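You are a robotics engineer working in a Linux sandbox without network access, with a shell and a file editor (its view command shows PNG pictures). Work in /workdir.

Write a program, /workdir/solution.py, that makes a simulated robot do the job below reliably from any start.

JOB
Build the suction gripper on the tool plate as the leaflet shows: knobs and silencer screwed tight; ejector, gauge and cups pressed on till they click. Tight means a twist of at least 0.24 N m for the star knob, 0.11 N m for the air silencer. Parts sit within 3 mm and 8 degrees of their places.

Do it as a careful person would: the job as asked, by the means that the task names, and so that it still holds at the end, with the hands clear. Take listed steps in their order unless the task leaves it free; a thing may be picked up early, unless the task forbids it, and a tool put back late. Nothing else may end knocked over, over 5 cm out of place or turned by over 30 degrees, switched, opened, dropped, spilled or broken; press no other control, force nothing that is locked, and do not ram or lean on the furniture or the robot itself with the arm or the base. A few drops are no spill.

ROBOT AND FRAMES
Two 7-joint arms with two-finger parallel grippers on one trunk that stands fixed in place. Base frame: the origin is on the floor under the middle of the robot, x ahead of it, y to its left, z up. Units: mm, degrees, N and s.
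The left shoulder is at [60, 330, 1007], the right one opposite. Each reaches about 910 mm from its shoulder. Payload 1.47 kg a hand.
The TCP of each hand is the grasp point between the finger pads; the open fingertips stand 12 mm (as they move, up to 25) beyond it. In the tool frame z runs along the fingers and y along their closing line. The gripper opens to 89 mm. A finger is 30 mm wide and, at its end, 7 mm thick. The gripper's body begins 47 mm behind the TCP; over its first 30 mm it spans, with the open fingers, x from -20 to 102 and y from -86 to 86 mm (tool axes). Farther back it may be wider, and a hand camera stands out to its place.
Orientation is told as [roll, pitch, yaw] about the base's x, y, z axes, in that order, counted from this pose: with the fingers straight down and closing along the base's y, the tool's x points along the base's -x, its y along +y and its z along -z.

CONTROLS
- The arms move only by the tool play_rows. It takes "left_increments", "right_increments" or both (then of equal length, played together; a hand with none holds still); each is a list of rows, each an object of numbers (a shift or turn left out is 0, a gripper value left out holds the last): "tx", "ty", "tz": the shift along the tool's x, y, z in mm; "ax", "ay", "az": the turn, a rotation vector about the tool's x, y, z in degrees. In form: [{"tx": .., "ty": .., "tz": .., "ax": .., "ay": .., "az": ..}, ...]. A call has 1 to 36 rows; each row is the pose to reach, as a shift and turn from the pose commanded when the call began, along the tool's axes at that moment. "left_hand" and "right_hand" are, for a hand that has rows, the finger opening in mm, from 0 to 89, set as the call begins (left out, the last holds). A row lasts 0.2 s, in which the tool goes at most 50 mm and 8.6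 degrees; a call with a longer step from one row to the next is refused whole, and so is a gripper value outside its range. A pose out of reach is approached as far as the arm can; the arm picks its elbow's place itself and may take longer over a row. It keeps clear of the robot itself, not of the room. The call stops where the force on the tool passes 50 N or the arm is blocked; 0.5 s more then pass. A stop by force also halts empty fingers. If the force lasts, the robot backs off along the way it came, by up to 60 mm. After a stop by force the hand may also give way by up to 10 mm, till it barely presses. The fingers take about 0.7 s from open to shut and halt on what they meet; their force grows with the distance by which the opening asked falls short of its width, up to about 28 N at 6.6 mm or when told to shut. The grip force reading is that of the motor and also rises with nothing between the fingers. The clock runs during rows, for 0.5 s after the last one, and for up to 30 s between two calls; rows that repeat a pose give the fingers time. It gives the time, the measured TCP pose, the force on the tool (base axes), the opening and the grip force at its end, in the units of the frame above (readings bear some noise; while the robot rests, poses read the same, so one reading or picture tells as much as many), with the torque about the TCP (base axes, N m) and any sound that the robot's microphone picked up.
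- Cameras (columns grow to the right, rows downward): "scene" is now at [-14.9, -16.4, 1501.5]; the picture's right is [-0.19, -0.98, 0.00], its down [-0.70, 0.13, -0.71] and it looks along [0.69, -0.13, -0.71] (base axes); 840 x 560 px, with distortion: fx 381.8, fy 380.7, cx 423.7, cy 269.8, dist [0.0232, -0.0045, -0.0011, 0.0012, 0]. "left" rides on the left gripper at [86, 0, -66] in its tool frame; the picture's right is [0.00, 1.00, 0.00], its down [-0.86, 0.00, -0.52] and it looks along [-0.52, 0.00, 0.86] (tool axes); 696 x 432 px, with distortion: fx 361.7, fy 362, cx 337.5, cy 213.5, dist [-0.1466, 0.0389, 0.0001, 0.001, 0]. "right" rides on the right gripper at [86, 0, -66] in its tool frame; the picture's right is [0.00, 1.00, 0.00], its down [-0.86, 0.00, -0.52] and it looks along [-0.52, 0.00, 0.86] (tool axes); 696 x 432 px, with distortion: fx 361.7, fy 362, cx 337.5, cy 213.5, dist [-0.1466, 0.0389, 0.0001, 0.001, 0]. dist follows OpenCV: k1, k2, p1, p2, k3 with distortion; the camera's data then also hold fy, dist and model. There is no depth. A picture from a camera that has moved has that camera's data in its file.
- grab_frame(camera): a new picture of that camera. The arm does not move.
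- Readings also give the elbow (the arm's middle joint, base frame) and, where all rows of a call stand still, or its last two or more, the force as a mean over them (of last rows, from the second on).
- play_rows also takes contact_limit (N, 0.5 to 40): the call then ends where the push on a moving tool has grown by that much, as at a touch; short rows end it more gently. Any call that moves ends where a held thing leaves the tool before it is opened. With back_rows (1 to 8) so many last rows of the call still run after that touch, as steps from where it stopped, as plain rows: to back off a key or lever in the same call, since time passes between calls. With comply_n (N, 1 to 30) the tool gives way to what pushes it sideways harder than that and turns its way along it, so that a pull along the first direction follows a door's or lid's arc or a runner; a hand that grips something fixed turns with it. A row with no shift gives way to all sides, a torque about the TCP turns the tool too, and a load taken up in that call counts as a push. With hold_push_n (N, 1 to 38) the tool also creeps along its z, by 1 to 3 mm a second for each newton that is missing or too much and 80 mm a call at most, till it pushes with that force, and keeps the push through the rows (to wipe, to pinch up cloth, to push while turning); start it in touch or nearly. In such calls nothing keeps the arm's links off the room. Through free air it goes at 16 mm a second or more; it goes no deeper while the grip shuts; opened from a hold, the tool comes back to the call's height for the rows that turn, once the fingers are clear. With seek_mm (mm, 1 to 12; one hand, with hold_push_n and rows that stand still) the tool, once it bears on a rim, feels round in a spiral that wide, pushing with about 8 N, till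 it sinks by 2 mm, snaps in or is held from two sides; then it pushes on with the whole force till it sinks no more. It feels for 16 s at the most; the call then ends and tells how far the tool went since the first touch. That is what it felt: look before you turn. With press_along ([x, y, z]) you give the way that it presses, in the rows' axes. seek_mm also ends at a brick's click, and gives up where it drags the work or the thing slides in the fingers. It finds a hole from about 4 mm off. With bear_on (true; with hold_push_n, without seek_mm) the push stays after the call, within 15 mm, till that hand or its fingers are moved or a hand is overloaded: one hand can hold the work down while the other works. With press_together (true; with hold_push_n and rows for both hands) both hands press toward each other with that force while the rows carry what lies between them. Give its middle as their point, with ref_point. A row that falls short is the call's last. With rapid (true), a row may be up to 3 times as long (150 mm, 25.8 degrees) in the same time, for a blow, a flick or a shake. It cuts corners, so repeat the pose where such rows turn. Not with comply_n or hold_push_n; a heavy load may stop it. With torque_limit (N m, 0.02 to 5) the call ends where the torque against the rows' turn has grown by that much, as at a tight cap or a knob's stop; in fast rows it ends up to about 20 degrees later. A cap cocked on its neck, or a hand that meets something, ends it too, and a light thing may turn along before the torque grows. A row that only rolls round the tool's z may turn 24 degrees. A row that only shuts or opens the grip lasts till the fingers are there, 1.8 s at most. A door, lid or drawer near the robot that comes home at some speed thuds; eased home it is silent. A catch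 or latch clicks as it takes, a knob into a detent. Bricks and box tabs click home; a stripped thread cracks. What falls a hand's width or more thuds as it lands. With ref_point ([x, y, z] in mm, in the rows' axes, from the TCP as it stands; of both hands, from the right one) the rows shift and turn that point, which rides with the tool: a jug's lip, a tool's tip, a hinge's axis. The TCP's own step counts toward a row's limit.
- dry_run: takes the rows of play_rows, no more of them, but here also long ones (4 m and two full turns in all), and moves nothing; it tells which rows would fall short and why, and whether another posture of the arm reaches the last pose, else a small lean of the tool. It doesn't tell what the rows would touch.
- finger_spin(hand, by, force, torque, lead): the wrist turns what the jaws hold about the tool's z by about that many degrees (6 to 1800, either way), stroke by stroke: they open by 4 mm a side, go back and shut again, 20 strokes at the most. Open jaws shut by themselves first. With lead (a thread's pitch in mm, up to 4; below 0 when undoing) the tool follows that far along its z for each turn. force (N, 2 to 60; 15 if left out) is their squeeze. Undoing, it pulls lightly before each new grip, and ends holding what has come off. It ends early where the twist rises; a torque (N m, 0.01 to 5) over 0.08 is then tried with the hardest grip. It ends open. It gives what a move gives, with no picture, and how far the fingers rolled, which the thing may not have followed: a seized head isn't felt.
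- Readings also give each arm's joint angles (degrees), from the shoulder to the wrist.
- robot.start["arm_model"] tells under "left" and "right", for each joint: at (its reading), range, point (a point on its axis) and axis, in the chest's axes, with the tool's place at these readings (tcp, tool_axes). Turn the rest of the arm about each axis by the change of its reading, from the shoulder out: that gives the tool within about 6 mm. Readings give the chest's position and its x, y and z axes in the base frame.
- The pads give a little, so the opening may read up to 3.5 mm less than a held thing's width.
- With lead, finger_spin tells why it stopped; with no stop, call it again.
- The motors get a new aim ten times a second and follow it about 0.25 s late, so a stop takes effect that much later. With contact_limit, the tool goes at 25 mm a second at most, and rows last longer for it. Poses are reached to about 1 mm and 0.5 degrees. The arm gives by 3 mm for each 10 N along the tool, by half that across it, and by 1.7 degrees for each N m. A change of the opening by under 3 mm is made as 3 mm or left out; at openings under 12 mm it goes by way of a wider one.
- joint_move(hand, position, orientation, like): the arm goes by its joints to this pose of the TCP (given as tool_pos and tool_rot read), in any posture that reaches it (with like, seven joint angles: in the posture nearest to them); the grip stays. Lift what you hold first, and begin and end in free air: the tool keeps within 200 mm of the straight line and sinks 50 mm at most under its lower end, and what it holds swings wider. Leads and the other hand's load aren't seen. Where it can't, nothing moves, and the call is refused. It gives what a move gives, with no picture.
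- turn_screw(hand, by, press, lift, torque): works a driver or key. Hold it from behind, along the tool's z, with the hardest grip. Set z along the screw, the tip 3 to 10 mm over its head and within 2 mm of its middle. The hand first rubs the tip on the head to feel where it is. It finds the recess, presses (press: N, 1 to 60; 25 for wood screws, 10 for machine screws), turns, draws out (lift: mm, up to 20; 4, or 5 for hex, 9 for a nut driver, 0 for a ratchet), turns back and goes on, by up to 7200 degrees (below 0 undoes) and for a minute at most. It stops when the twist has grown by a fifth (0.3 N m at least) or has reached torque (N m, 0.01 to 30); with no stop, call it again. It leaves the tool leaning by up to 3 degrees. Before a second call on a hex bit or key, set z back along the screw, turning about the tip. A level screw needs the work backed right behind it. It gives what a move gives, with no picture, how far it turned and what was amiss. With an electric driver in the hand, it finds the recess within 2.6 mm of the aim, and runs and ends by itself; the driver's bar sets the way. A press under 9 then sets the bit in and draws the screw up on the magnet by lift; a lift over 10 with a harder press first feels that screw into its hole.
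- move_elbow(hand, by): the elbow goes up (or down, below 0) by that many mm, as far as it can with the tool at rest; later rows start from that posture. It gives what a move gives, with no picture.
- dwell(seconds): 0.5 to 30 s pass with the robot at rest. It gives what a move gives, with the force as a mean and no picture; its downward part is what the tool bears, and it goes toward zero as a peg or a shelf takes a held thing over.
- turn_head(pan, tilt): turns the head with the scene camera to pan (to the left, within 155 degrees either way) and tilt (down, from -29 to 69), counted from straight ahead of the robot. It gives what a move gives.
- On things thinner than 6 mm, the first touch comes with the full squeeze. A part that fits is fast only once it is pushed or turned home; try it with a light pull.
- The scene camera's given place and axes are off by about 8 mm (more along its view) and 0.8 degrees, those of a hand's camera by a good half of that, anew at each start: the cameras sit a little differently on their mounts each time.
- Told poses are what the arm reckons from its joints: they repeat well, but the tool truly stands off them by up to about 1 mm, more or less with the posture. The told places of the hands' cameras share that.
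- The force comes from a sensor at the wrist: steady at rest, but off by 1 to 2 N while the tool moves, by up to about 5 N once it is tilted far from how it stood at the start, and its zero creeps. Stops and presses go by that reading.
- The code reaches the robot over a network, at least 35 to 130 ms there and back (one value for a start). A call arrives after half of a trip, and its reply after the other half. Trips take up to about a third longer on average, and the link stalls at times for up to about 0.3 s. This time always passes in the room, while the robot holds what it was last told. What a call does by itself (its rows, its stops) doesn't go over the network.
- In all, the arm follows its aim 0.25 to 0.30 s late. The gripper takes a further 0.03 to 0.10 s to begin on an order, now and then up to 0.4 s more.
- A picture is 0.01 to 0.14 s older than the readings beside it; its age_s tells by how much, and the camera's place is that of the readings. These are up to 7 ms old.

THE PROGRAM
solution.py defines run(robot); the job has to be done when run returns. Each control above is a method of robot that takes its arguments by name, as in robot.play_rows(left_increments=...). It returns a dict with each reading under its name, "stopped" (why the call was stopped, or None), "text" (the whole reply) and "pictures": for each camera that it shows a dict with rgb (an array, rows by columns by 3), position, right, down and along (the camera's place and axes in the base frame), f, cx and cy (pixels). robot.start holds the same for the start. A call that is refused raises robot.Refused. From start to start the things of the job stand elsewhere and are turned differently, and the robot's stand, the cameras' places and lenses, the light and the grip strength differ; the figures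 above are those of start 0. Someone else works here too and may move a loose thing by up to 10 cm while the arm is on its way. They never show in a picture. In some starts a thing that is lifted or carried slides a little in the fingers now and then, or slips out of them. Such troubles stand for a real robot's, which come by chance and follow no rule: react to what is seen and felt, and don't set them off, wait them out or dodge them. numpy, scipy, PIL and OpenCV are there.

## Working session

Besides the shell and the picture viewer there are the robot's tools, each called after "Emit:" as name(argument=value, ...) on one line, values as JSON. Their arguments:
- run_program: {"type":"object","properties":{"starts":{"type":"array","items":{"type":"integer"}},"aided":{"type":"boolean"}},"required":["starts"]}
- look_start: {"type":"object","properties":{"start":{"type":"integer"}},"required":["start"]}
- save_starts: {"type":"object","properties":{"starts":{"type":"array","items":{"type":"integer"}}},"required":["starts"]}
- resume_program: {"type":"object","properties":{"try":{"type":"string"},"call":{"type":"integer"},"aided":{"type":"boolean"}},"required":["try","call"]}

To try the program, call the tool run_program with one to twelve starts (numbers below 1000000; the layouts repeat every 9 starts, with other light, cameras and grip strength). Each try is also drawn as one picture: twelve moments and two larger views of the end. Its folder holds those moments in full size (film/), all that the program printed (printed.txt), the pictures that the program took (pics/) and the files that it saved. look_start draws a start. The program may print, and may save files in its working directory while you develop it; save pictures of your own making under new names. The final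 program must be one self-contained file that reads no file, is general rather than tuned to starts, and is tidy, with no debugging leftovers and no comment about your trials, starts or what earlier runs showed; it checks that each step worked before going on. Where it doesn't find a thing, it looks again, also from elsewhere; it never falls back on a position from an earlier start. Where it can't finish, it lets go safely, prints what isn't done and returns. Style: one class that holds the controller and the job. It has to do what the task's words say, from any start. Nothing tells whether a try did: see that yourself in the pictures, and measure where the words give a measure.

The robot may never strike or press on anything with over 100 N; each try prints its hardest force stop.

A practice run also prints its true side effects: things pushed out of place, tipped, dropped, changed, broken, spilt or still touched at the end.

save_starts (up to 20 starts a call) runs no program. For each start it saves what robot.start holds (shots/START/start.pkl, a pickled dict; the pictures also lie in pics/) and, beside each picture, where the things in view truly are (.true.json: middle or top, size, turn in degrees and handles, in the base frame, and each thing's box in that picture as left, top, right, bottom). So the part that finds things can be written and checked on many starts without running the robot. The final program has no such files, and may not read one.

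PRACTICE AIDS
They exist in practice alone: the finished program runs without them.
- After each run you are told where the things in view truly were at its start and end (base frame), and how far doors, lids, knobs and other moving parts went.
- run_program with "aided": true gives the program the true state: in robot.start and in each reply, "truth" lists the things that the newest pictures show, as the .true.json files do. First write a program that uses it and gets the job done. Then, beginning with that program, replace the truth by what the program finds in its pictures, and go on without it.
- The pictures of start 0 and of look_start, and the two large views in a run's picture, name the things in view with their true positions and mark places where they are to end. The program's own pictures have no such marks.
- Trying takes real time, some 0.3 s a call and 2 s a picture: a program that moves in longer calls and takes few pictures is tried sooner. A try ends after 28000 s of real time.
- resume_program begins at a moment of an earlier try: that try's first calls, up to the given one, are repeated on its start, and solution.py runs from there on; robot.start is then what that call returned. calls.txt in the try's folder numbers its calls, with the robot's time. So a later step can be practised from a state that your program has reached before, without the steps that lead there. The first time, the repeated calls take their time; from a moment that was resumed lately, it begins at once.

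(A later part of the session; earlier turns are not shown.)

```bash
cd /workdir; ls; ls src dev runs; wc -l src/*.py; cat src/a_head.py
```

```text
dev
pics
runs
shots
solution.py
src
src_v0
start0
dev:
ba.py
ba1.py
ba2.py
base.py
cal.pkl
col.py
e1.py
e2.py
e3.py
e4.py
full.py
geo.py
mk.sh
mont.py
off.py
res.sh
resume.py
t1.py
t2.py
t3.py
t4.py
t5.py
t6.py
t7.py
v.py
x1.py
x2.py
x3.py
x4.py
x5.py
x6.py
x_common.py
x_log.py

runs:
002_start0
003_start1
004_start0
005_start0
005_start5
005_start7
005_start8
006_start0
007_start0
008_start0
009_start0
010_start0
011_start0
012_start0
013_start0
014_start0
015_start0
016_start0
017_start0
018_start0
019_start0
020_start0
021_start0
022_start1
022_start2
022_start3
022_start4

src:
a_head.py
b_motion.py
c_vision.py
d_plan.py
e_job.py
  219 src/a_head.py
  148 src/b_motion.py
  285 src/c_vision.py
  121 src/d_plan.py
  341 src/e_job.py
 1114 total
"""Builds the suction gripper on the tool plate, step by step as its leaflet shows.

Both hands work leaning outward with their cameras on top: that gives the reach for the far
side of the plate, and the cameras then look almost straight down.  Things are found by colour
and measured by fitting the edges of a small solid model to the picture.
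Units are mm, degrees, N and N m.  A pose is a pair (position, rotation matrix).
"""
import re
from types import SimpleNamespace

import cv2
import numpy as np
from scipy.ndimage import gaussian_filter, gaussian_filter1d, map_coordinates
from scipy.spatial import ConvexHull
from scipy.spatial.transform import Rotation

UP = np.array([0.0, 0.0, 1.0])


def turn(vector):
    return Rotation.from_rotvec(vector, degrees=True).as_matrix()


def turn_between(first, second):
    """Rotation vector that takes one orientation to another, in base axes."""
    return Rotation.from_matrix(second @ first.T).as_rotvec(degrees=True)


def lean(heading, tilt):
    """Tool orientation with the fingers tilted from straight down toward a heading."""
    return turn(heading * UP) @ turn([0, -tilt, 0]) @ np.diag([1.0, -1.0, -1.0])


def upright(position, yaw=0.0):
    return np.array(position, float), turn(yaw * UP)


def chain(first, second):
    return first[0] + first[1] @ second[0], first[1] @ second[1]


def inverse(pose):
    return -pose[1].T @ pose[0], pose[1].T


def shifted(pose, shift):
    return pose[0] + shift, pose[1]


def placed(pose, points):
    return np.asarray(points, float) @ pose[1].T + pose[0]


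def about(pose, point, angle):
    """A pose turned about the vertical through a point."""
    rotation = turn(angle * UP)
    return point + rotation @ (pose[0] - point), rotation @ pose[1]


def at_height(pose, height):
    return np.r_[pose[0][:2], height], pose[1]


def apart(first, second):
    """The level distance between two poses."""
    return float(np.linalg.norm(first[0][:2] - second[0][:2]))


def bearing(vector):
    return float(np.degrees(np.arctan2(vector[1], vector[0])))


def yaw_of(pose):
    return bearing(pose[1][:, 0])


def heading_of(tool):
    return bearing(tool[1][:, 1]) + 90


def tilt_of(pose):
    return float(np.degrees(np.arccos(np.clip(pose[1][2, 2], -1, 1))))


def wrap(angle, period=360.0):
    return (angle + period / 2) % period - period / 2


def box(xs, ys, zs):
    return np.array([(x, y, z) for x in xs for y in ys for z in zs], float)


def rings(*profile, x=0.0, y=0.0):
    """Points on level circles, each given as (radius, height)."""
    angle = np.radians(np.arange(0, 360, 7.5))
    return np.vstack([np.c_[x + r * np.cos(angle), y + r * np.sin(angle), np.full(48, float(z))]
                      for r, z in profile])


def lobe(index):
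    """One of the seven lobes of the star knob."""
    angle = np.linspace(-1, 1, 9) * np.pi / 7
    radius = 16.7 + 1.55 * np.cos(7 * angle)
    angle = angle + index * 2 * np.pi / 7
    rim = np.vstack([np.c_[radius * np.cos(angle), radius * np.sin(angle)], [[0, 0]]])
    return np.vstack([np.c_[rim, np.full(10, z)] for z in (8.5, 21.5)])


def skeleton(pieces):
    """Points about 3 mm apart along all edges of some convex pieces."""
    points = []
    for piece in pieces:
        corners = piece[ConvexHull(piece, qhull_options="QJ").simplices]
        for first, second in zip(corners.reshape(-1, 3), np.roll(corners, 1, axis=1).reshape(-1, 3)):
            points.append(np.linspace(first, second, 2 + int(np.linalg.norm(second - first) / 3)))
    points = np.vstack(points)
    return points[np.unique(np.floor(points / 4), axis=0, return_index=True)[1]]


def fingertip(gap):
    """How far the fingertips stand beyond the TCP; they swing on 55 mm links."""
    return 24.3 - 55 + np.sqrt(55 ** 2 - (gap / 2 - 9) ** 2)


# The parts' dimensions, from the middle of their undersides.
PLATE_HEIGHT, FRAME_HEIGHT = 45.0, 7.0
STUD_X, STUD_TOP, PIN_Y, PIN_TOP = 70.0, 26.0, 45.0, 12.0
ARM_TOP, ROD_X, NUT_TOP, ROD_TOP = 16.0, 97.0, 21.0, 75.0
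EJECTOR_TOP, GAUGE_X, SILENCER_X = 26.0, -29.0, 25.0

# A model lists convex pieces: (points, paint, role).  The outline of a "body" or a "floor" shows
# where no other body covers it, a "mark" is a patch on a top face, and a "screen" hides them all.
MODELS = {
    "plate": [(box((-86.8, 86.8), (-65, 65), (0,)), "light", "floor"),
              (box((-17.4, 17.4), (-48.3, 48.3), (0, FRAME_HEIGHT)), "dark", "body"),
              (box((-14, 14), (-63.1, -51), (0,)), "red", "floor")]
    + [(rings((4, 0), (4, top), x=x, y=y), None, "screen") for x in (-STUD_X, STUD_X)
       for y, top in ((-PIN_Y, PIN_TOP), (0, STUD_TOP), (PIN_Y, PIN_TOP))],
    "ejector": [(box((-44, 44), (-13.5, 13.5), (0.5, EJECTOR_TOP - 0.3)), "vivid", "body"),
                (box((37, 45), (-14, 14), (8, EJECTOR_TOP)), "red", "body"),
                (box((37, 45), (-14, 14), (EJECTOR_TOP,)), "red", "mark"),
                (rings((4, 26), (4, 38), x=GAUGE_X), None, "screen"),
                (rings((5, 26), (5, 34), x=SILENCER_X), None, "screen")],
    "arm": [(box((-115, 115), (-15, 15), (0, ARM_TOP)), "yellow", "body")]
    + [(rings((r, ARM_TOP), x=x), "dark", "mark") for x, r in ((-PIN_Y, 4.2), (0, 4.5), (PIN_Y, 4.2))]
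    + [(rings(*profile, x=x), None, "screen") for x in (-ROD_X, ROD_X)
       for profile in (((9, ARM_TOP), (9, NUT_TOP)), ((4, NUT_TOP), (4, ROD_TOP)))],
    "knob": [(lobe(index), "dark", "body") for index in range(7)]
    + [(rings((8.7, 0), (8.7, 8)), "dark", "body"), (rings((4.2, 22)), "pit", "mark")],
    "silencer": [(rings((11.8, 39)), "light", "mark"), (rings((12.3, 0), (12.3, 38.5)), None, "body")],
    "gauge": [(rings((16.8, 26)), "light", "mark"), (rings((17.7, 10), (17.7, 25.5)), None, "body")],
    "bush": [(rings((9.5, 0), (9.5, 16)), "yellow", "body"), (rings((5.1, 16)), "pit", "mark")],
    "spring": [(rings((8.3, 1.5), (8.3, 24.5)), "green", "body")],
    "cup": [(rings((24, 39.5), (22, 29), (21, 20)), "dark", "body"),
            (rings((11, 0), (11, 15)), None, "body")],
    "squeezed cup": [(rings((24, 39.5)) * (1, 0.85, 1), "dark", "body")],
}

SOLIDS = {name: [points for points, _, role in model if role in ("body", "screen")] for name, model in MODELS.items()}
SOLIDS["plate"] += [box((-87, 87), (-65, 65), (-12, 0)), rings((62, -PLATE_HEIGHT), (62, -12))]
SKELETONS = {name: skeleton(pieces) for name, pieces in SOLIDS.items() if name != "squeezed cup"}

# For each kind of part: its colour and the area of that patch seen from above; its width between
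# the pads, its height, the height of the fingers' lowest corner on it and the hand's tilts to choose
# from; and the height of its underside over the plate where it lands on a rim,
# where it first stops when it has found its way, and where it is home.
PARTS = {row[0]: SimpleNamespace(**dict(zip(
    ("name", "paint", "area", "width", "height", "low", "tilts", "rim", "entry", "seat"), row)),
    round=row[0] not in ("ejector", "arm")) for row in (
    ("ejector", "blue", 2100, 28, 26, 9.5, (40,), FRAME_HEIGHT, 2.0, 0.0),
    ("arm", "yellow", 6400, 30, 16, 2.5, (25,), STUD_TOP, 0.0, 0.0),
    ("knob", "dark", 880, 35, 22, 4.0, (35, 40), STUD_TOP, 23.7, ARM_TOP),
    ("silencer", "light", 420, 24.5, 40, 12.0, (35, 45, 55), 34.0, 31.0, EJECTOR_TOP),
    ("gauge", "light", 800, 35, 26, 6.0, (35, 45, 55), 38.0, 35.4, EJECTOR_TOP),
    ("bush", "yellow", 280, 19, 16, 2.0, (40, 35, 45, 25), ROD_TOP, NUT_TOP, NUT_TOP),
    ("spring", "green", 220, 17, 26, 4.0, (40, 35, 45, 25), ROD_TOP, 37.0, 37.0),
    ("cup", "dark", 1810, 45, 40, 14.0, (40, 35, 45, 25), ROD_TOP, 73.3, 63.0))}

# For each thread: the strokes that it takes, the twist that ends a quick stroke, and the step
# and the twist with which it is then made tight.
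THREADS = {"knob": SimpleNamespace(strokes=28, snug=0.2, step=6.0, firm=0.34),
           "silencer": SimpleNamespace(strokes=13, snug=0.15, step=3.0, firm=0.2)}
STROKE = 3 * 180 / 7    # leaves the star knob's lobes square to the fingers for the next stroke

# The leaflet's steps: each part with its place (x, y, yaw) on the plate.
STEPS = ([("ejector", 0, 0, -90)]
         + [(name, x, 0, -90) for name in ("arm", "knob") for x in (STUD_X, -STUD_X)]
         + [("silencer", 0, -SILENCER_X, 0), ("gauge", 0, -GAUGE_X, -135)]
         + [(name, x, y, 0) for name in ("bush", "spring", "cup")
            for x in (STUD_X, -STUD_X) for y in (ROD_X, -ROD_X)])

# Offsets at which a part is tried when it lands on a rim.
SEARCH = [np.zeros(3)] + [turn(360 * k / count * UP) @ [radius, 0, 0]
                          for radius, count in ((1.2, 6), (2.3, 11)) for k in range(count)]

# Where the bench is looked over from, ahead and outward of the plate.
NEAR_SPOTS = ((50, 280), (-60, 280), (-170, 280))
WIDE_SPOTS = ((-170, 90), (-170, 450), (0, 450), (80, 180), (-30, 60))
SQUASH = {"cup": 10.0}

# How well a pixel matches a paint, from a picture in which the bench is (1, 1, 1),
# and the score above which it belongs to a patch of that paint.
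PAINTS = {
    "dark": (lambda r, g, b, grey: 1 - grey, 0.42),
    "pit": (lambda r, g, b, grey: -0.6 * np.log(grey + 0.05), None),
    "light": (lambda r, g, b, grey: grey - 1 + (r + b) / 2 - g, 0.16),
    "yellow": (lambda r, g, b, grey: (np.minimum(r, 1.25 * g) - b) / (grey + 0.3), 0.22),
    "green": (lambda r, g, b, grey: (g - r) / (grey + 0.3), 0.17),
    "blue": (lambda r, g, b, grey: (b - r) / (grey + 0.3), 0.3),
    "red": (lambda r, g, b, grey: (r - g) / (grey + 0.3), 0.3),
    "vivid": (lambda r, g, b, grey: np.abs(b - r) / (grey + 0.3), None),
}

SHOULDER = {"left": np.array([60.0, 330.0, 1007.0]), "right": np.array([60.0, -330.0, 1007.0])}
WRIST_BACK, WRIST_OFFSET, WRIST_REACH = 247.0, 76.0, 620.0
PLAY, ROOM = 9.0, 10.0    # the fingers' extra opening round a part; the clearance worth having
SIDE = {"left": 1, "right": -1}
NOMINAL_MOUNT = (np.array([86.0, 0.0, -66.0]), turn(90 * UP) @ turn([-31.12, 0, 0]))
ROW_KEYS = ("tx", "ty", "tz", "ax", "ay", "az")
```

```bash
cd /workdir; cat src/b_motion.py src/c_vision.py
```

```text
class Trouble(Exception):
    """A step did not work out."""


class GripperBuilder:
    """Controls both arms and does the job."""

    def __init__(self, robot):
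        self.robot = robot
        self.state = robot.start
        self.aim = {hand: self.tool(hand) for hand in SIDE}
        self.mount = {hand: NOMINAL_MOUNT for hand in SIDE}
        self.plates = {}     # the plate's pose as each hand's camera measures it
        self.hand = "left"   # the hand at work
        self.load = None     # the part that it holds
        self.loose = []      # the parts seen on the bench
        self.fitted = []     # (name, pose on the plate) of the parts put on
        self.clicked = False

    @property
    def plate(self):
        return self.plates[self.hand]

    @property
    def bench(self):
        return self.plate[0][2] - PLATE_HEIGHT

    def built(self):
        """The parts put on so far, as (name, pose in the base frame)."""
        return [(name, chain(self.plate, pose)) for name, pose in self.fitted]

    # ---------------------------------------------------------------- moving

    def tool(self, hand=None):
        hand = hand or self.hand
        angles = Rotation.from_euler("xyz", self.state[hand + "_tool_rot"], degrees=True)
        return np.array(self.state[hand + "_tool_pos"], float), angles.as_matrix() @ np.diag([-1.0, 1.0, -1.0])

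    def gap(self, hand=None):
        return float(self.state[(hand or self.hand) + "_finger_gap"])

    def force(self):
        return np.array(self.state[self.hand + "_ft_force"], float)

    def twist(self, point):
        """The torque on the tool about the vertical through a point."""
        return self.state[self.hand + "_wrist_torque"][2] + np.cross(self.tool()[0] - point, self.force())[2] / 1000

    @property
    def here(self):
        return self.aim[self.hand]

    @staticmethod
    def line(start, end, step=35.0, swing=7.0):
        """Poses from start to end, no more than step mm and swing degrees apart."""
        shift, rotation = end[0] - start[0], turn_between(start[1], end[1])
        count = int(np.ceil(max(np.linalg.norm(shift) / step, np.linalg.norm(rotation) / swing, 1)))
        return [(start[0] + shift * k / count, turn(rotation * k / count) @ start[1]) for k in range(1, count + 1)]

    def play(self, paths, gap=None, **options):
        """Plays a list of tool poses for each hand in paths; returns why it stopped, or None."""
        count = max(len(path) for path in paths.values())
        paths = {hand: path + path[-1:] * (count - len(path)) for hand, path in paths.items()}
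        for first in range(0, count, 36):
            order = dict(options)
            for hand, path in paths.items():
                steps = [chain(inverse(self.aim[hand]), pose) for pose in path[first:first + 36]]
                order[hand + "_increments"] = [
                    dict(zip(ROW_KEYS, np.r_[shift, turn_between(np.eye(3), rotation)].tolist()))
                    for shift, rotation in steps]
                if gap is not None:
                    order[hand + "_hand"] = float(gap)
            self.state = self.robot.play_rows(**order)
            self.clicked = self.clicked or bool(re.search("heard:.*(snap|click)", self.state["text"]))
            stopped = self.state["stopped"]
            for hand, path in paths.items():
                start, end, tool = self.aim[hand], path[first:first + 36][-1], self.tool(hand)
                way = end[0] - start[0]
                if stopped and "row's line" in stopped and np.allclose(start[1], end[1], atol=1e-3):
                    self.aim[hand] = shifted(start, way * (way @ (tool[0] - start[0])) / max(way @ way, 1e-9))
                else:
                    self.aim[hand] = tool if stopped else end
            if stopped:
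                return stopped
        return None

    def go(self, *poses, gap=None, step=35.0, rest=1):
        """Goes through poses in straight lines, staying rest rows at each; nothing should stop it."""
        path = [self.here]
        for pose in poses:
            path += self.line(path[-1], pose, step) + [pose] * rest
        stopped = self.play({self.hand: path[1:]}, gap)
        if stopped:
            raise Trouble("a move was " + stopped.split(";")[0])

    def feel(self, shift, limit=4.0, step=3.0):
        """Moves straight by a shift, or until it touches something; tells whether it did."""
        return bool(self.play({self.hand: self.line(self.here, shifted(self.here, shift), step)},
                              contact_limit=limit))

    def set_gap(self, gap):
        self.play({self.hand: [self.here] * 2}, gap)

    def settle(self, pose):
        """Goes to a pose in free air and works off what error is left."""
        self.go(pose, step=15)
        if np.linalg.norm(self.tool()[0] - pose[0]) > 2.5:
            self.aim[self.hand] = self.tool()
            self.go(pose)
        for _ in range(3):
            error, twist = pose[0] - self.tool()[0], turn_between(self.tool()[1], pose[1])
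            if np.linalg.norm(error) < 0.35 and np.linalg.norm(twist) < 0.35:
                break
            if np.linalg.norm(error) > 4:
                raise Trouble("a pose is out of reach")
            self.go((self.here[0] + 0.8 * error, turn(0.8 * twist) @ self.here[1]))

    def travel(self, pose, gap=None):
        """Goes to a pose by way of a height that clears everything."""
        safe = self.safe_height(self.here[0], pose[0])
        corners = [at_height(end, safe) for end in (self.here, pose) if end[0][2] < safe - 1]
        self.go(*corners, pose, gap=gap, rest=2)

    def take_posture(self):
        """Rolls both hands so that their cameras are on top, each the way that its wrist allows."""
        paths = {}
        for hand, side in SIDE.items():
            wrist = self.state[hand + "_joint angles"][6]
            half = lean(90 * side * np.sign(wrist), 0)
            middle = (np.array([480.0, 330.0 * side, 1030.0]), half)
            paths[hand] = self.line(self.aim[hand], middle) + self.line(middle, self.rest_pose(hand))
        self.play(paths, 89)

    @staticmethod
    def rest_pose(hand):
        return np.array([560.0, 350.0 * SIDE[hand], 1010.0]), lean(0, 31)

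    def park(self):
        if np.linalg.norm(self.here[0] - self.rest_pose(self.hand)[0]) > 5:
            self.travel(self.rest_pose(self.hand))

    def use(self, hand):
        """Puts a hand to work, with the other one out of its way."""
        if hand != self.hand:
            self.park()
            self.hand = hand

    # ---------------------------------------------------------------- seeing

    def look(self):
        """Takes a picture with the working hand's camera."""
        shot = self.robot.grab_frame(camera=self.hand)["pictures"][self.hand]
        return self.make_view(self.hand, shot, self.tool(), self.gap())

    @staticmethod
    def make_view(hand, shot, tool, gap):
        image = shot["rgb"].astype(np.float32)
        pixels = image[::4, ::4].reshape(-1, 3)
        grey = pixels.mean(axis=1)
        plain = (grey > 0.6 * np.percentile(grey, 70)) & (np.ptp(pixels, axis=1) < 0.35 * grey)
        image /= np.median(pixels[plain] if plain.sum() > 100 else pixels, axis=0) + 1e-3
        small = cv2.resize(image, None, fx=0.125, fy=0.125, interpolation=cv2.INTER_AREA)
        grey, level = small.mean(axis=2), 1.0
        for low, high in ((0.6, 1.35), (0.75, 1.12)):
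            plain = ((np.ptp(small, axis=2) < 0.08 * grey) & (grey > low * level) & (grey < high * level)) * 1.0
            level = (gaussian_filter(grey * plain, 6) + 0.01) / (gaussian_filter(plain, 6) + 0.01)
        image /= cv2.resize(level, image.shape[1::-1])[..., None]
        matrix = np.array([[shot["f"], 0, shot["cx"]], [0, shot.get("fy", shot["f"]), shot["cy"]], [0, 0, 1.0]])
        return SimpleNamespace(hand=hand, image=image, matrix=matrix, tool=tool, gap=gap, scores={},
                               lens=np.array(shot.get("dist", [0] * 5), float))

    @staticmethod
    def score(view, paint):
        if paint not in view.scores:
            view.scores[paint] = PAINTS[paint][0](*np.moveaxis(view.image, 2, 0), view.image.mean(axis=2))
        return view.scores[paint]

    def camera(self, view):
        return chain(view.tool, self.mount[view.hand])

    @staticmethod
    def flatten(camera, points):
        """Where points appear to an ideal pinhole camera."""
        local = (points - camera[0]) @ camera[1]
        return local[:, :2] / np.maximum(local[:, 2:], 5.0)

    @staticmethod
    def pixels(view, flat):
        k1, k2, p1, p2, k3 = view.lens
        x, y = flat.T
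        r2 = x * x + y * y
        gain = 1 + np.minimum(r2, 2.5) * (k1 + np.minimum(r2, 2.5) * (k2 + r2 * k3))
        bent = np.c_[x * gain + 2 * p1 * x * y + p2 * (r2 + 2 * x * x),
                     y * gain + p1 * (r2 + 2 * y * y) + 2 * p2 * x * y]
        return bent * np.diag(view.matrix)[:2] + view.matrix[:2, 2]

    def in_frame(self, view, point):
        flat = self.flatten(self.camera(view), point[None])
        return np.linalg.norm(flat) < 1.3 and np.all(np.abs(self.pixels(view, flat) / view.image.shape[1::-1] - 0.5) < 0.47)

    def on_level(self, view, pixels, height):
        """Where the rays through some pixels meet a level plane."""
        flat = cv2.undistortPointsIter(np.array(pixels, float).reshape(-1, 1, 2), view.matrix, view.lens,
                                       None, None, (cv2.TERM_CRITERIA_COUNT, 20, 0)).reshape(-1, 2)
        origin, axes = self.camera(view)
        rays = np.c_[flat, np.ones(len(flat))] @ axes.T
        return origin + rays * ((height - origin[2]) / np.minimum(rays[:, 2], -0.05))[:, None]

    @staticmethod
    def finger_boxes(gap):
        """The two fingers as convex pieces in the tool frame."""
        tip = fingertip(gap)
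        return [box((-wide, wide), (side * gap / 2, side * (gap / 2 + thick)), (tip - back, tip - front))
                for side in (1, -1)
                for wide, thick, front, back in ((15, 7, 0, 18), (15, 12, 18, 38), (17, 22, 38, 48), (18, 34, 48, 72))]

    def cover(self, view, pieces, margin):
        """A mask of the pixels that convex pieces (in the base frame) cover."""
        mask = np.zeros(view.image.shape[:2], np.uint8)
        for piece in pieces:
            hull = cv2.convexHull(self.flatten(self.camera(view), piece).astype(np.float32))[:, 0]
            steps = np.linspace(0, 1, 6, endpoint=False)[:, None]
            rim = (hull[:, None] + steps * (np.roll(hull, -1, axis=0) - hull)[:, None]).reshape(-1, 2)
            cv2.fillPoly(mask, [np.clip(self.pixels(view, rim), -5000, 5000).round().astype(np.int32)], 1)
        return cv2.dilate(mask, np.ones((2 * margin + 1,) * 2, np.uint8)) > 0

    def blind(self, view, others=()):
        """The pixels hidden by the fingers and by other things, given as (name, pose)."""
        pieces = [placed(view.tool, piece) for piece in self.finger_boxes(view.gap)]
        pieces += [placed(pose, points) for name, pose in others for points in SOLIDS[name]]
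        return self.cover(view, pieces, 2)

    def outline(self, view, model, pose):
        """Samples on a model's edges: model points, their pixels, outward normals and paints."""
        camera = self.camera(view)
        flats = [self.flatten(camera, placed(pose, points)) for points, _, _ in model]
        orders = [cv2.convexHull(flat.astype(np.float32), returnPoints=False)[:, 0] for flat in flats]
        hulls = [flat[order] for flat, order in zip(flats, orders)]
        sides = [np.roll(hull, -1, axis=0) - hull for hull in hulls]
        lengths = [np.linalg.norm(side, axis=1) + 1e-12 for side in sides]
        outward = [side[:, ::-1] * (1, -1) / length[:, None] for side, length in zip(sides, lengths)]
        focal = view.matrix[0, 0]
        samples = []
        for index, (points, paint, role) in enumerate(model):
            if paint is None:
                continue
            ends = np.cumsum(lengths[index])
            count = int(np.clip(ends[-1] * focal / 3, 12, 240))
            along = (np.arange(count) + 0.5) / count * ends[-1]
            edge = np.searchsorted(ends, along)
            share = (1 - (ends[edge] - along) / lengths[index][edge])[:, None]
            first, second = points[orders[index]][edge], points[np.roll(orders[index], -1)][edge]
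            spots = first + share * (second - first)
            flat = self.flatten(camera, placed(pose, spots))
            shown = np.ones(count, bool)
            for other, (_, _, other_role) in enumerate(model):
                if other != index and (other_role == "screen" or other_role == "body" and role != "mark"):
                    outside = ((flat[:, None] - hulls[other]) * outward[other]).sum(axis=2).max(axis=1)
                    shown &= outside * focal > (2.0 if other_role == "screen" else 0.3)
            at = self.pixels(view, flat)
            normal = outward[index][edge]
            tangent = self.pixels(view, flat + 1e-3 * normal[:, ::-1] * (-1, 1)) - at
            normal = tangent[:, ::-1] * (1, -1) / np.linalg.norm(tangent, axis=1)[:, None]
            samples.append((spots[shown], at[shown], normal[shown], paint))
        return samples

    def edges(self, view, model, pose, blind, reach):
        """Finds the picture's edge within reach pixels of each visible sample of a model."""
        height, width = blind.shape

        def visible(at):
            column, row = at.round().astype(int).T
            inside = (column > 3) & (column < width - 4) & (row > 3) & (row < height - 4)
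            return inside & ~blind[np.clip(row, 0, height - 1), np.clip(column, 0, width - 1)]

        steps = np.arange(-reach - 1, reach + 1.01, 0.5)
        found, total = [np.zeros((0, 7))], 0
        for spots, at, normal, paint in self.outline(view, model, pose):
            keep = visible(at) & (np.linalg.norm(spots[:, :2], axis=1) < 130)
            spots, at, normal = spots[keep], at[keep], normal[keep]
            total += len(at)
            if not len(at):
                continue
            line = at[:, None] + steps[:, None] * normal[:, None]
            across = (normal[:, ::-1] * (-1, 1))[:, None]
            profile = np.mean([map_coordinates(self.score(view, paint), np.moveaxis(line + k * across, 2, 0)[::-1],
                                               order=1, mode="nearest") for k in (-1, 0, 1)], axis=0)
            fall = gaussian_filter1d(profile[:, :-2] - profile[:, 2:], 1.0, axis=1)
            peak = 1 + np.argmax(fall[:, 1:-1] * (1 - 0.3 * (steps[2:-2] / reach) ** 2), axis=1)
            before, top, after = (fall[np.arange(len(at)), peak + k] for k in (-1, 0, 1))
            offset = steps[peak + 1] + np.clip(0.25 * (before - after) / np.minimum(before - 2 * top + after, -1e-9),
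                                               -0.5, 0.5)
            edge = at + offset[:, None] * normal
            good = (top > 0.03) & (np.abs(offset) < reach) & visible(edge)
            found.append(np.c_[spots, edge, normal][good])
        return np.vstack(found), total

    def misfit(self, view, camera, pose, found):
        at = self.pixels(view, self.flatten(camera, placed(pose, found[:, :3])))
        return ((at - found[:, 3:5]) * found[:, 5:]).sum(axis=1)

    @staticmethod
    def solve(residual, start, slack, scale):
        """Robust Gauss-Newton fit; slack holds the prior deviation of each unknown (0: fixed)."""
        free = np.flatnonzero(slack)
        values = np.array(start, float)
        for _ in range(4):
            errors = residual(values)
            slopes = np.array([(residual(values + 0.01 * np.eye(len(values))[k]) - errors) / 0.01 for k in free]).T
            weights = 1 / (1 + (errors / scale) ** 2) ** 2
            prior = np.asarray(slack, float)[free] ** -2
            normal = slopes.T @ (weights[:, None] * slopes) + np.diag(prior)
            values[free] -= np.linalg.solve(normal, slopes.T @ (weights * errors) + prior * values[free])
        return values

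    def fit(self, view, model, guess, slack, others=(), reach=8):
        """Fits a model's pose to a picture; slack is (x, y, z, roll, pitch, yaw) in its own axes.

        The result holds the pose, the share of its visible outline that lies on an edge in the
        picture, and the number of visible samples.
        """
        blind = self.blind(view, others)
        camera = self.camera(view)

        def moved(values):
            return chain(guess, (values[:3], turn(values[3:])))

        values = np.zeros(6)
        for span in [span for span in (24, 16, 12, 8, 5, 3) if span <= reach] + [2.5]:
            found, total = self.edges(view, model, moved(values), blind, span)
            if len(found) < 8:
                return SimpleNamespace(pose=guess, support=0.0, seen=total, found=found)
            values = self.solve(lambda v: self.misfit(view, camera, moved(v), found), values, slack, span / 2)
        support = np.sum(np.abs(self.misfit(view, camera, moved(values), found)) < 1.2) / total
        return SimpleNamespace(pose=moved(values), support=float(support), seen=total, found=found)

    def patches(self, view, paint, others=()):
        """Contours of the patches of one paint, each with a flag for being partly hidden."""
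        blind = self.blind(view, others)
        blind[:2], blind[-2:], blind[:, :2], blind[:, -2:] = True, True, True, True
        score = cv2.GaussianBlur(self.score(view, paint), (0, 0), 1.0)
        mask = ((score > PAINTS[paint][1]) & ~blind).astype(np.uint8)
        near = cv2.dilate(blind.astype(np.uint8), np.ones((3, 3), np.uint8))
        contours = cv2.findContours(mask, cv2.RETR_LIST, cv2.CHAIN_APPROX_NONE)[0]
        return [(contour[:, 0], bool(near[contour[:, 0, 1], contour[:, 0, 0]].any()))
                for contour in contours if cv2.contourArea(contour, oriented=True) < -40]

    @staticmethod
    def rectangle(points):
        """Middle, length, width and bearing of the smallest rectangle round level points."""
        middle, (first, second), angle = cv2.minAreaRect(points[:, :2].astype(np.float32))
        return np.array(middle), max(first, second), min(first, second), angle + (90 if second > first else 0)

    def paint_at(self, view, paint, points):
        at = self.pixels(view, self.flatten(self.camera(view), np.atleast_2d(points)))
        return map_coordinates(self.score(view, paint), at.T[::-1], order=1, mode="constant")

    def spot_plate(self, view):
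        """The tool plate in a picture, by its black frame and red mark; None if it isn't there."""
        origin = self.camera(view)[0]
        best = None
        for contour, cut in self.patches(view, "dark"):
            middle, length, width, angle = self.rectangle(self.on_level(view, contour, origin[2] - 100))
            if cut or not 2.2 < length / max(width, 1e-3) < 3.2 or not 15 < length < 130:
                continue
            top = origin + (np.r_[middle, origin[2] - 100] - origin) * 97.5 / length
            for yaw in (angle - 90, angle + 90):
                guess = upright(top - UP * FRAME_HEIGHT / 2, yaw)
                if self.paint_at(view, "red", placed(guess, [0, -57, 0]))[0] > 0.2:
                    fit = self.fit(view, MODELS["plate"], guess, (10, 10, 10, 0.5, 0.5, 5), reach=8)
                    if fit.support > (best.support if best else 0.55):
                        best = fit
        return best

    def fit_loose(self, view, name, guess, others=()):
        """Fits a part that stands on the bench."""
        turning = 10 if name in ("ejector", "arm", "knob") else 0
        guesses = [guess]
        if name == "knob":
            guesses = [chain(guess, upright([0, 0, 0], yaw)) for yaw in (0, 13, 26, 39)]
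        if name == "arm":
            guesses = [chain(guess, upright([along, 0, 0])) for along in (0, -4, 4, -8, 8, -13, 13)]
        return max((self.fit(view, MODELS[name], each, (8, 8, 0.3, 0, 0, turning), others) for each in guesses),
                   key=lambda fit: fit.support)

    def spot(self, view, name):
        """Poses of the parts of one kind that stand on the bench in a picture."""
        part = PARTS[name]
        level = self.bench + part.height * (1 if part.paint == "light" else 0.75)
        poses = []
        for contour, cut in self.patches(view, part.paint, [("plate", self.plate)] + self.built()):
            rim = self.on_level(view, contour, level)
            middle, length, width, angle = self.rectangle(rim)
            area = cv2.contourArea(rim[:, :2].astype(np.float32))
            if not 0.6 < area / part.area < 3.2 or (cut and name == "arm" and length < 215):
                continue
            guess = upright(np.r_[middle, self.bench], wrap(angle, 180) if name in ("ejector", "arm") else 0)
            if name == "ejector":
                ends = self.paint_at(view, "red", placed(guess, [[45, 0, 26], [-45, 0, 26]]))
                guess = chain(guess, upright([0, 0, 0], 180 * int(ends[1] > ends[0])))
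                guess = chain(guess, upright([3.5, 0, 0]))
            fit = self.fit_loose(view, name, guess, [("plate", self.plate)] + self.built())
            if fit.support > 0.7 and fit.seen >= 20:
                poses.append(self.read_needle(view, fit.pose) if name == "gauge" else fit.pose)
        return poses

    def read_needle(self, view, pose):
        """The gauge's pose, turned so that its x runs along the red needle."""
        def redness(yaw):
            return self.paint_at(view, "red", placed(upright(pose[0], yaw), box(range(5, 14), (0,), (26,)))).sum()

        return upright(pose[0], max(range(-180, 180, 2), key=redness))

    def calibrate(self, sightings):
        """Finds the camera's true mount and the plate's pose from several views of the plate."""
        start = upright(np.mean([fit.pose[0] for _, fit in sightings], axis=0), yaw_of(sightings[0][1].pose))

        def unpack(values):
            return (chain(start, upright(values[:3], values[3])),
                    chain(NOMINAL_MOUNT, (values[4:7], turn(values[7:]))))

        def residual(values):
            plate, mount = unpack(values)
            return np.concatenate([self.misfit(view, chain(view.tool, mount), plate, fit.found)
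                                   for view, fit in sightings])

        values = np.zeros(10)
        for scale in (30, 5, 1):
            values = self.solve(residual, values, (30, 30, 30, 5, 3, 3, 4, 0.2, 0.2, 0.2), scale)
        self.plates[self.hand], self.mount[self.hand] = unpack(values)
        return float(np.median(np.abs(residual(values))))
```

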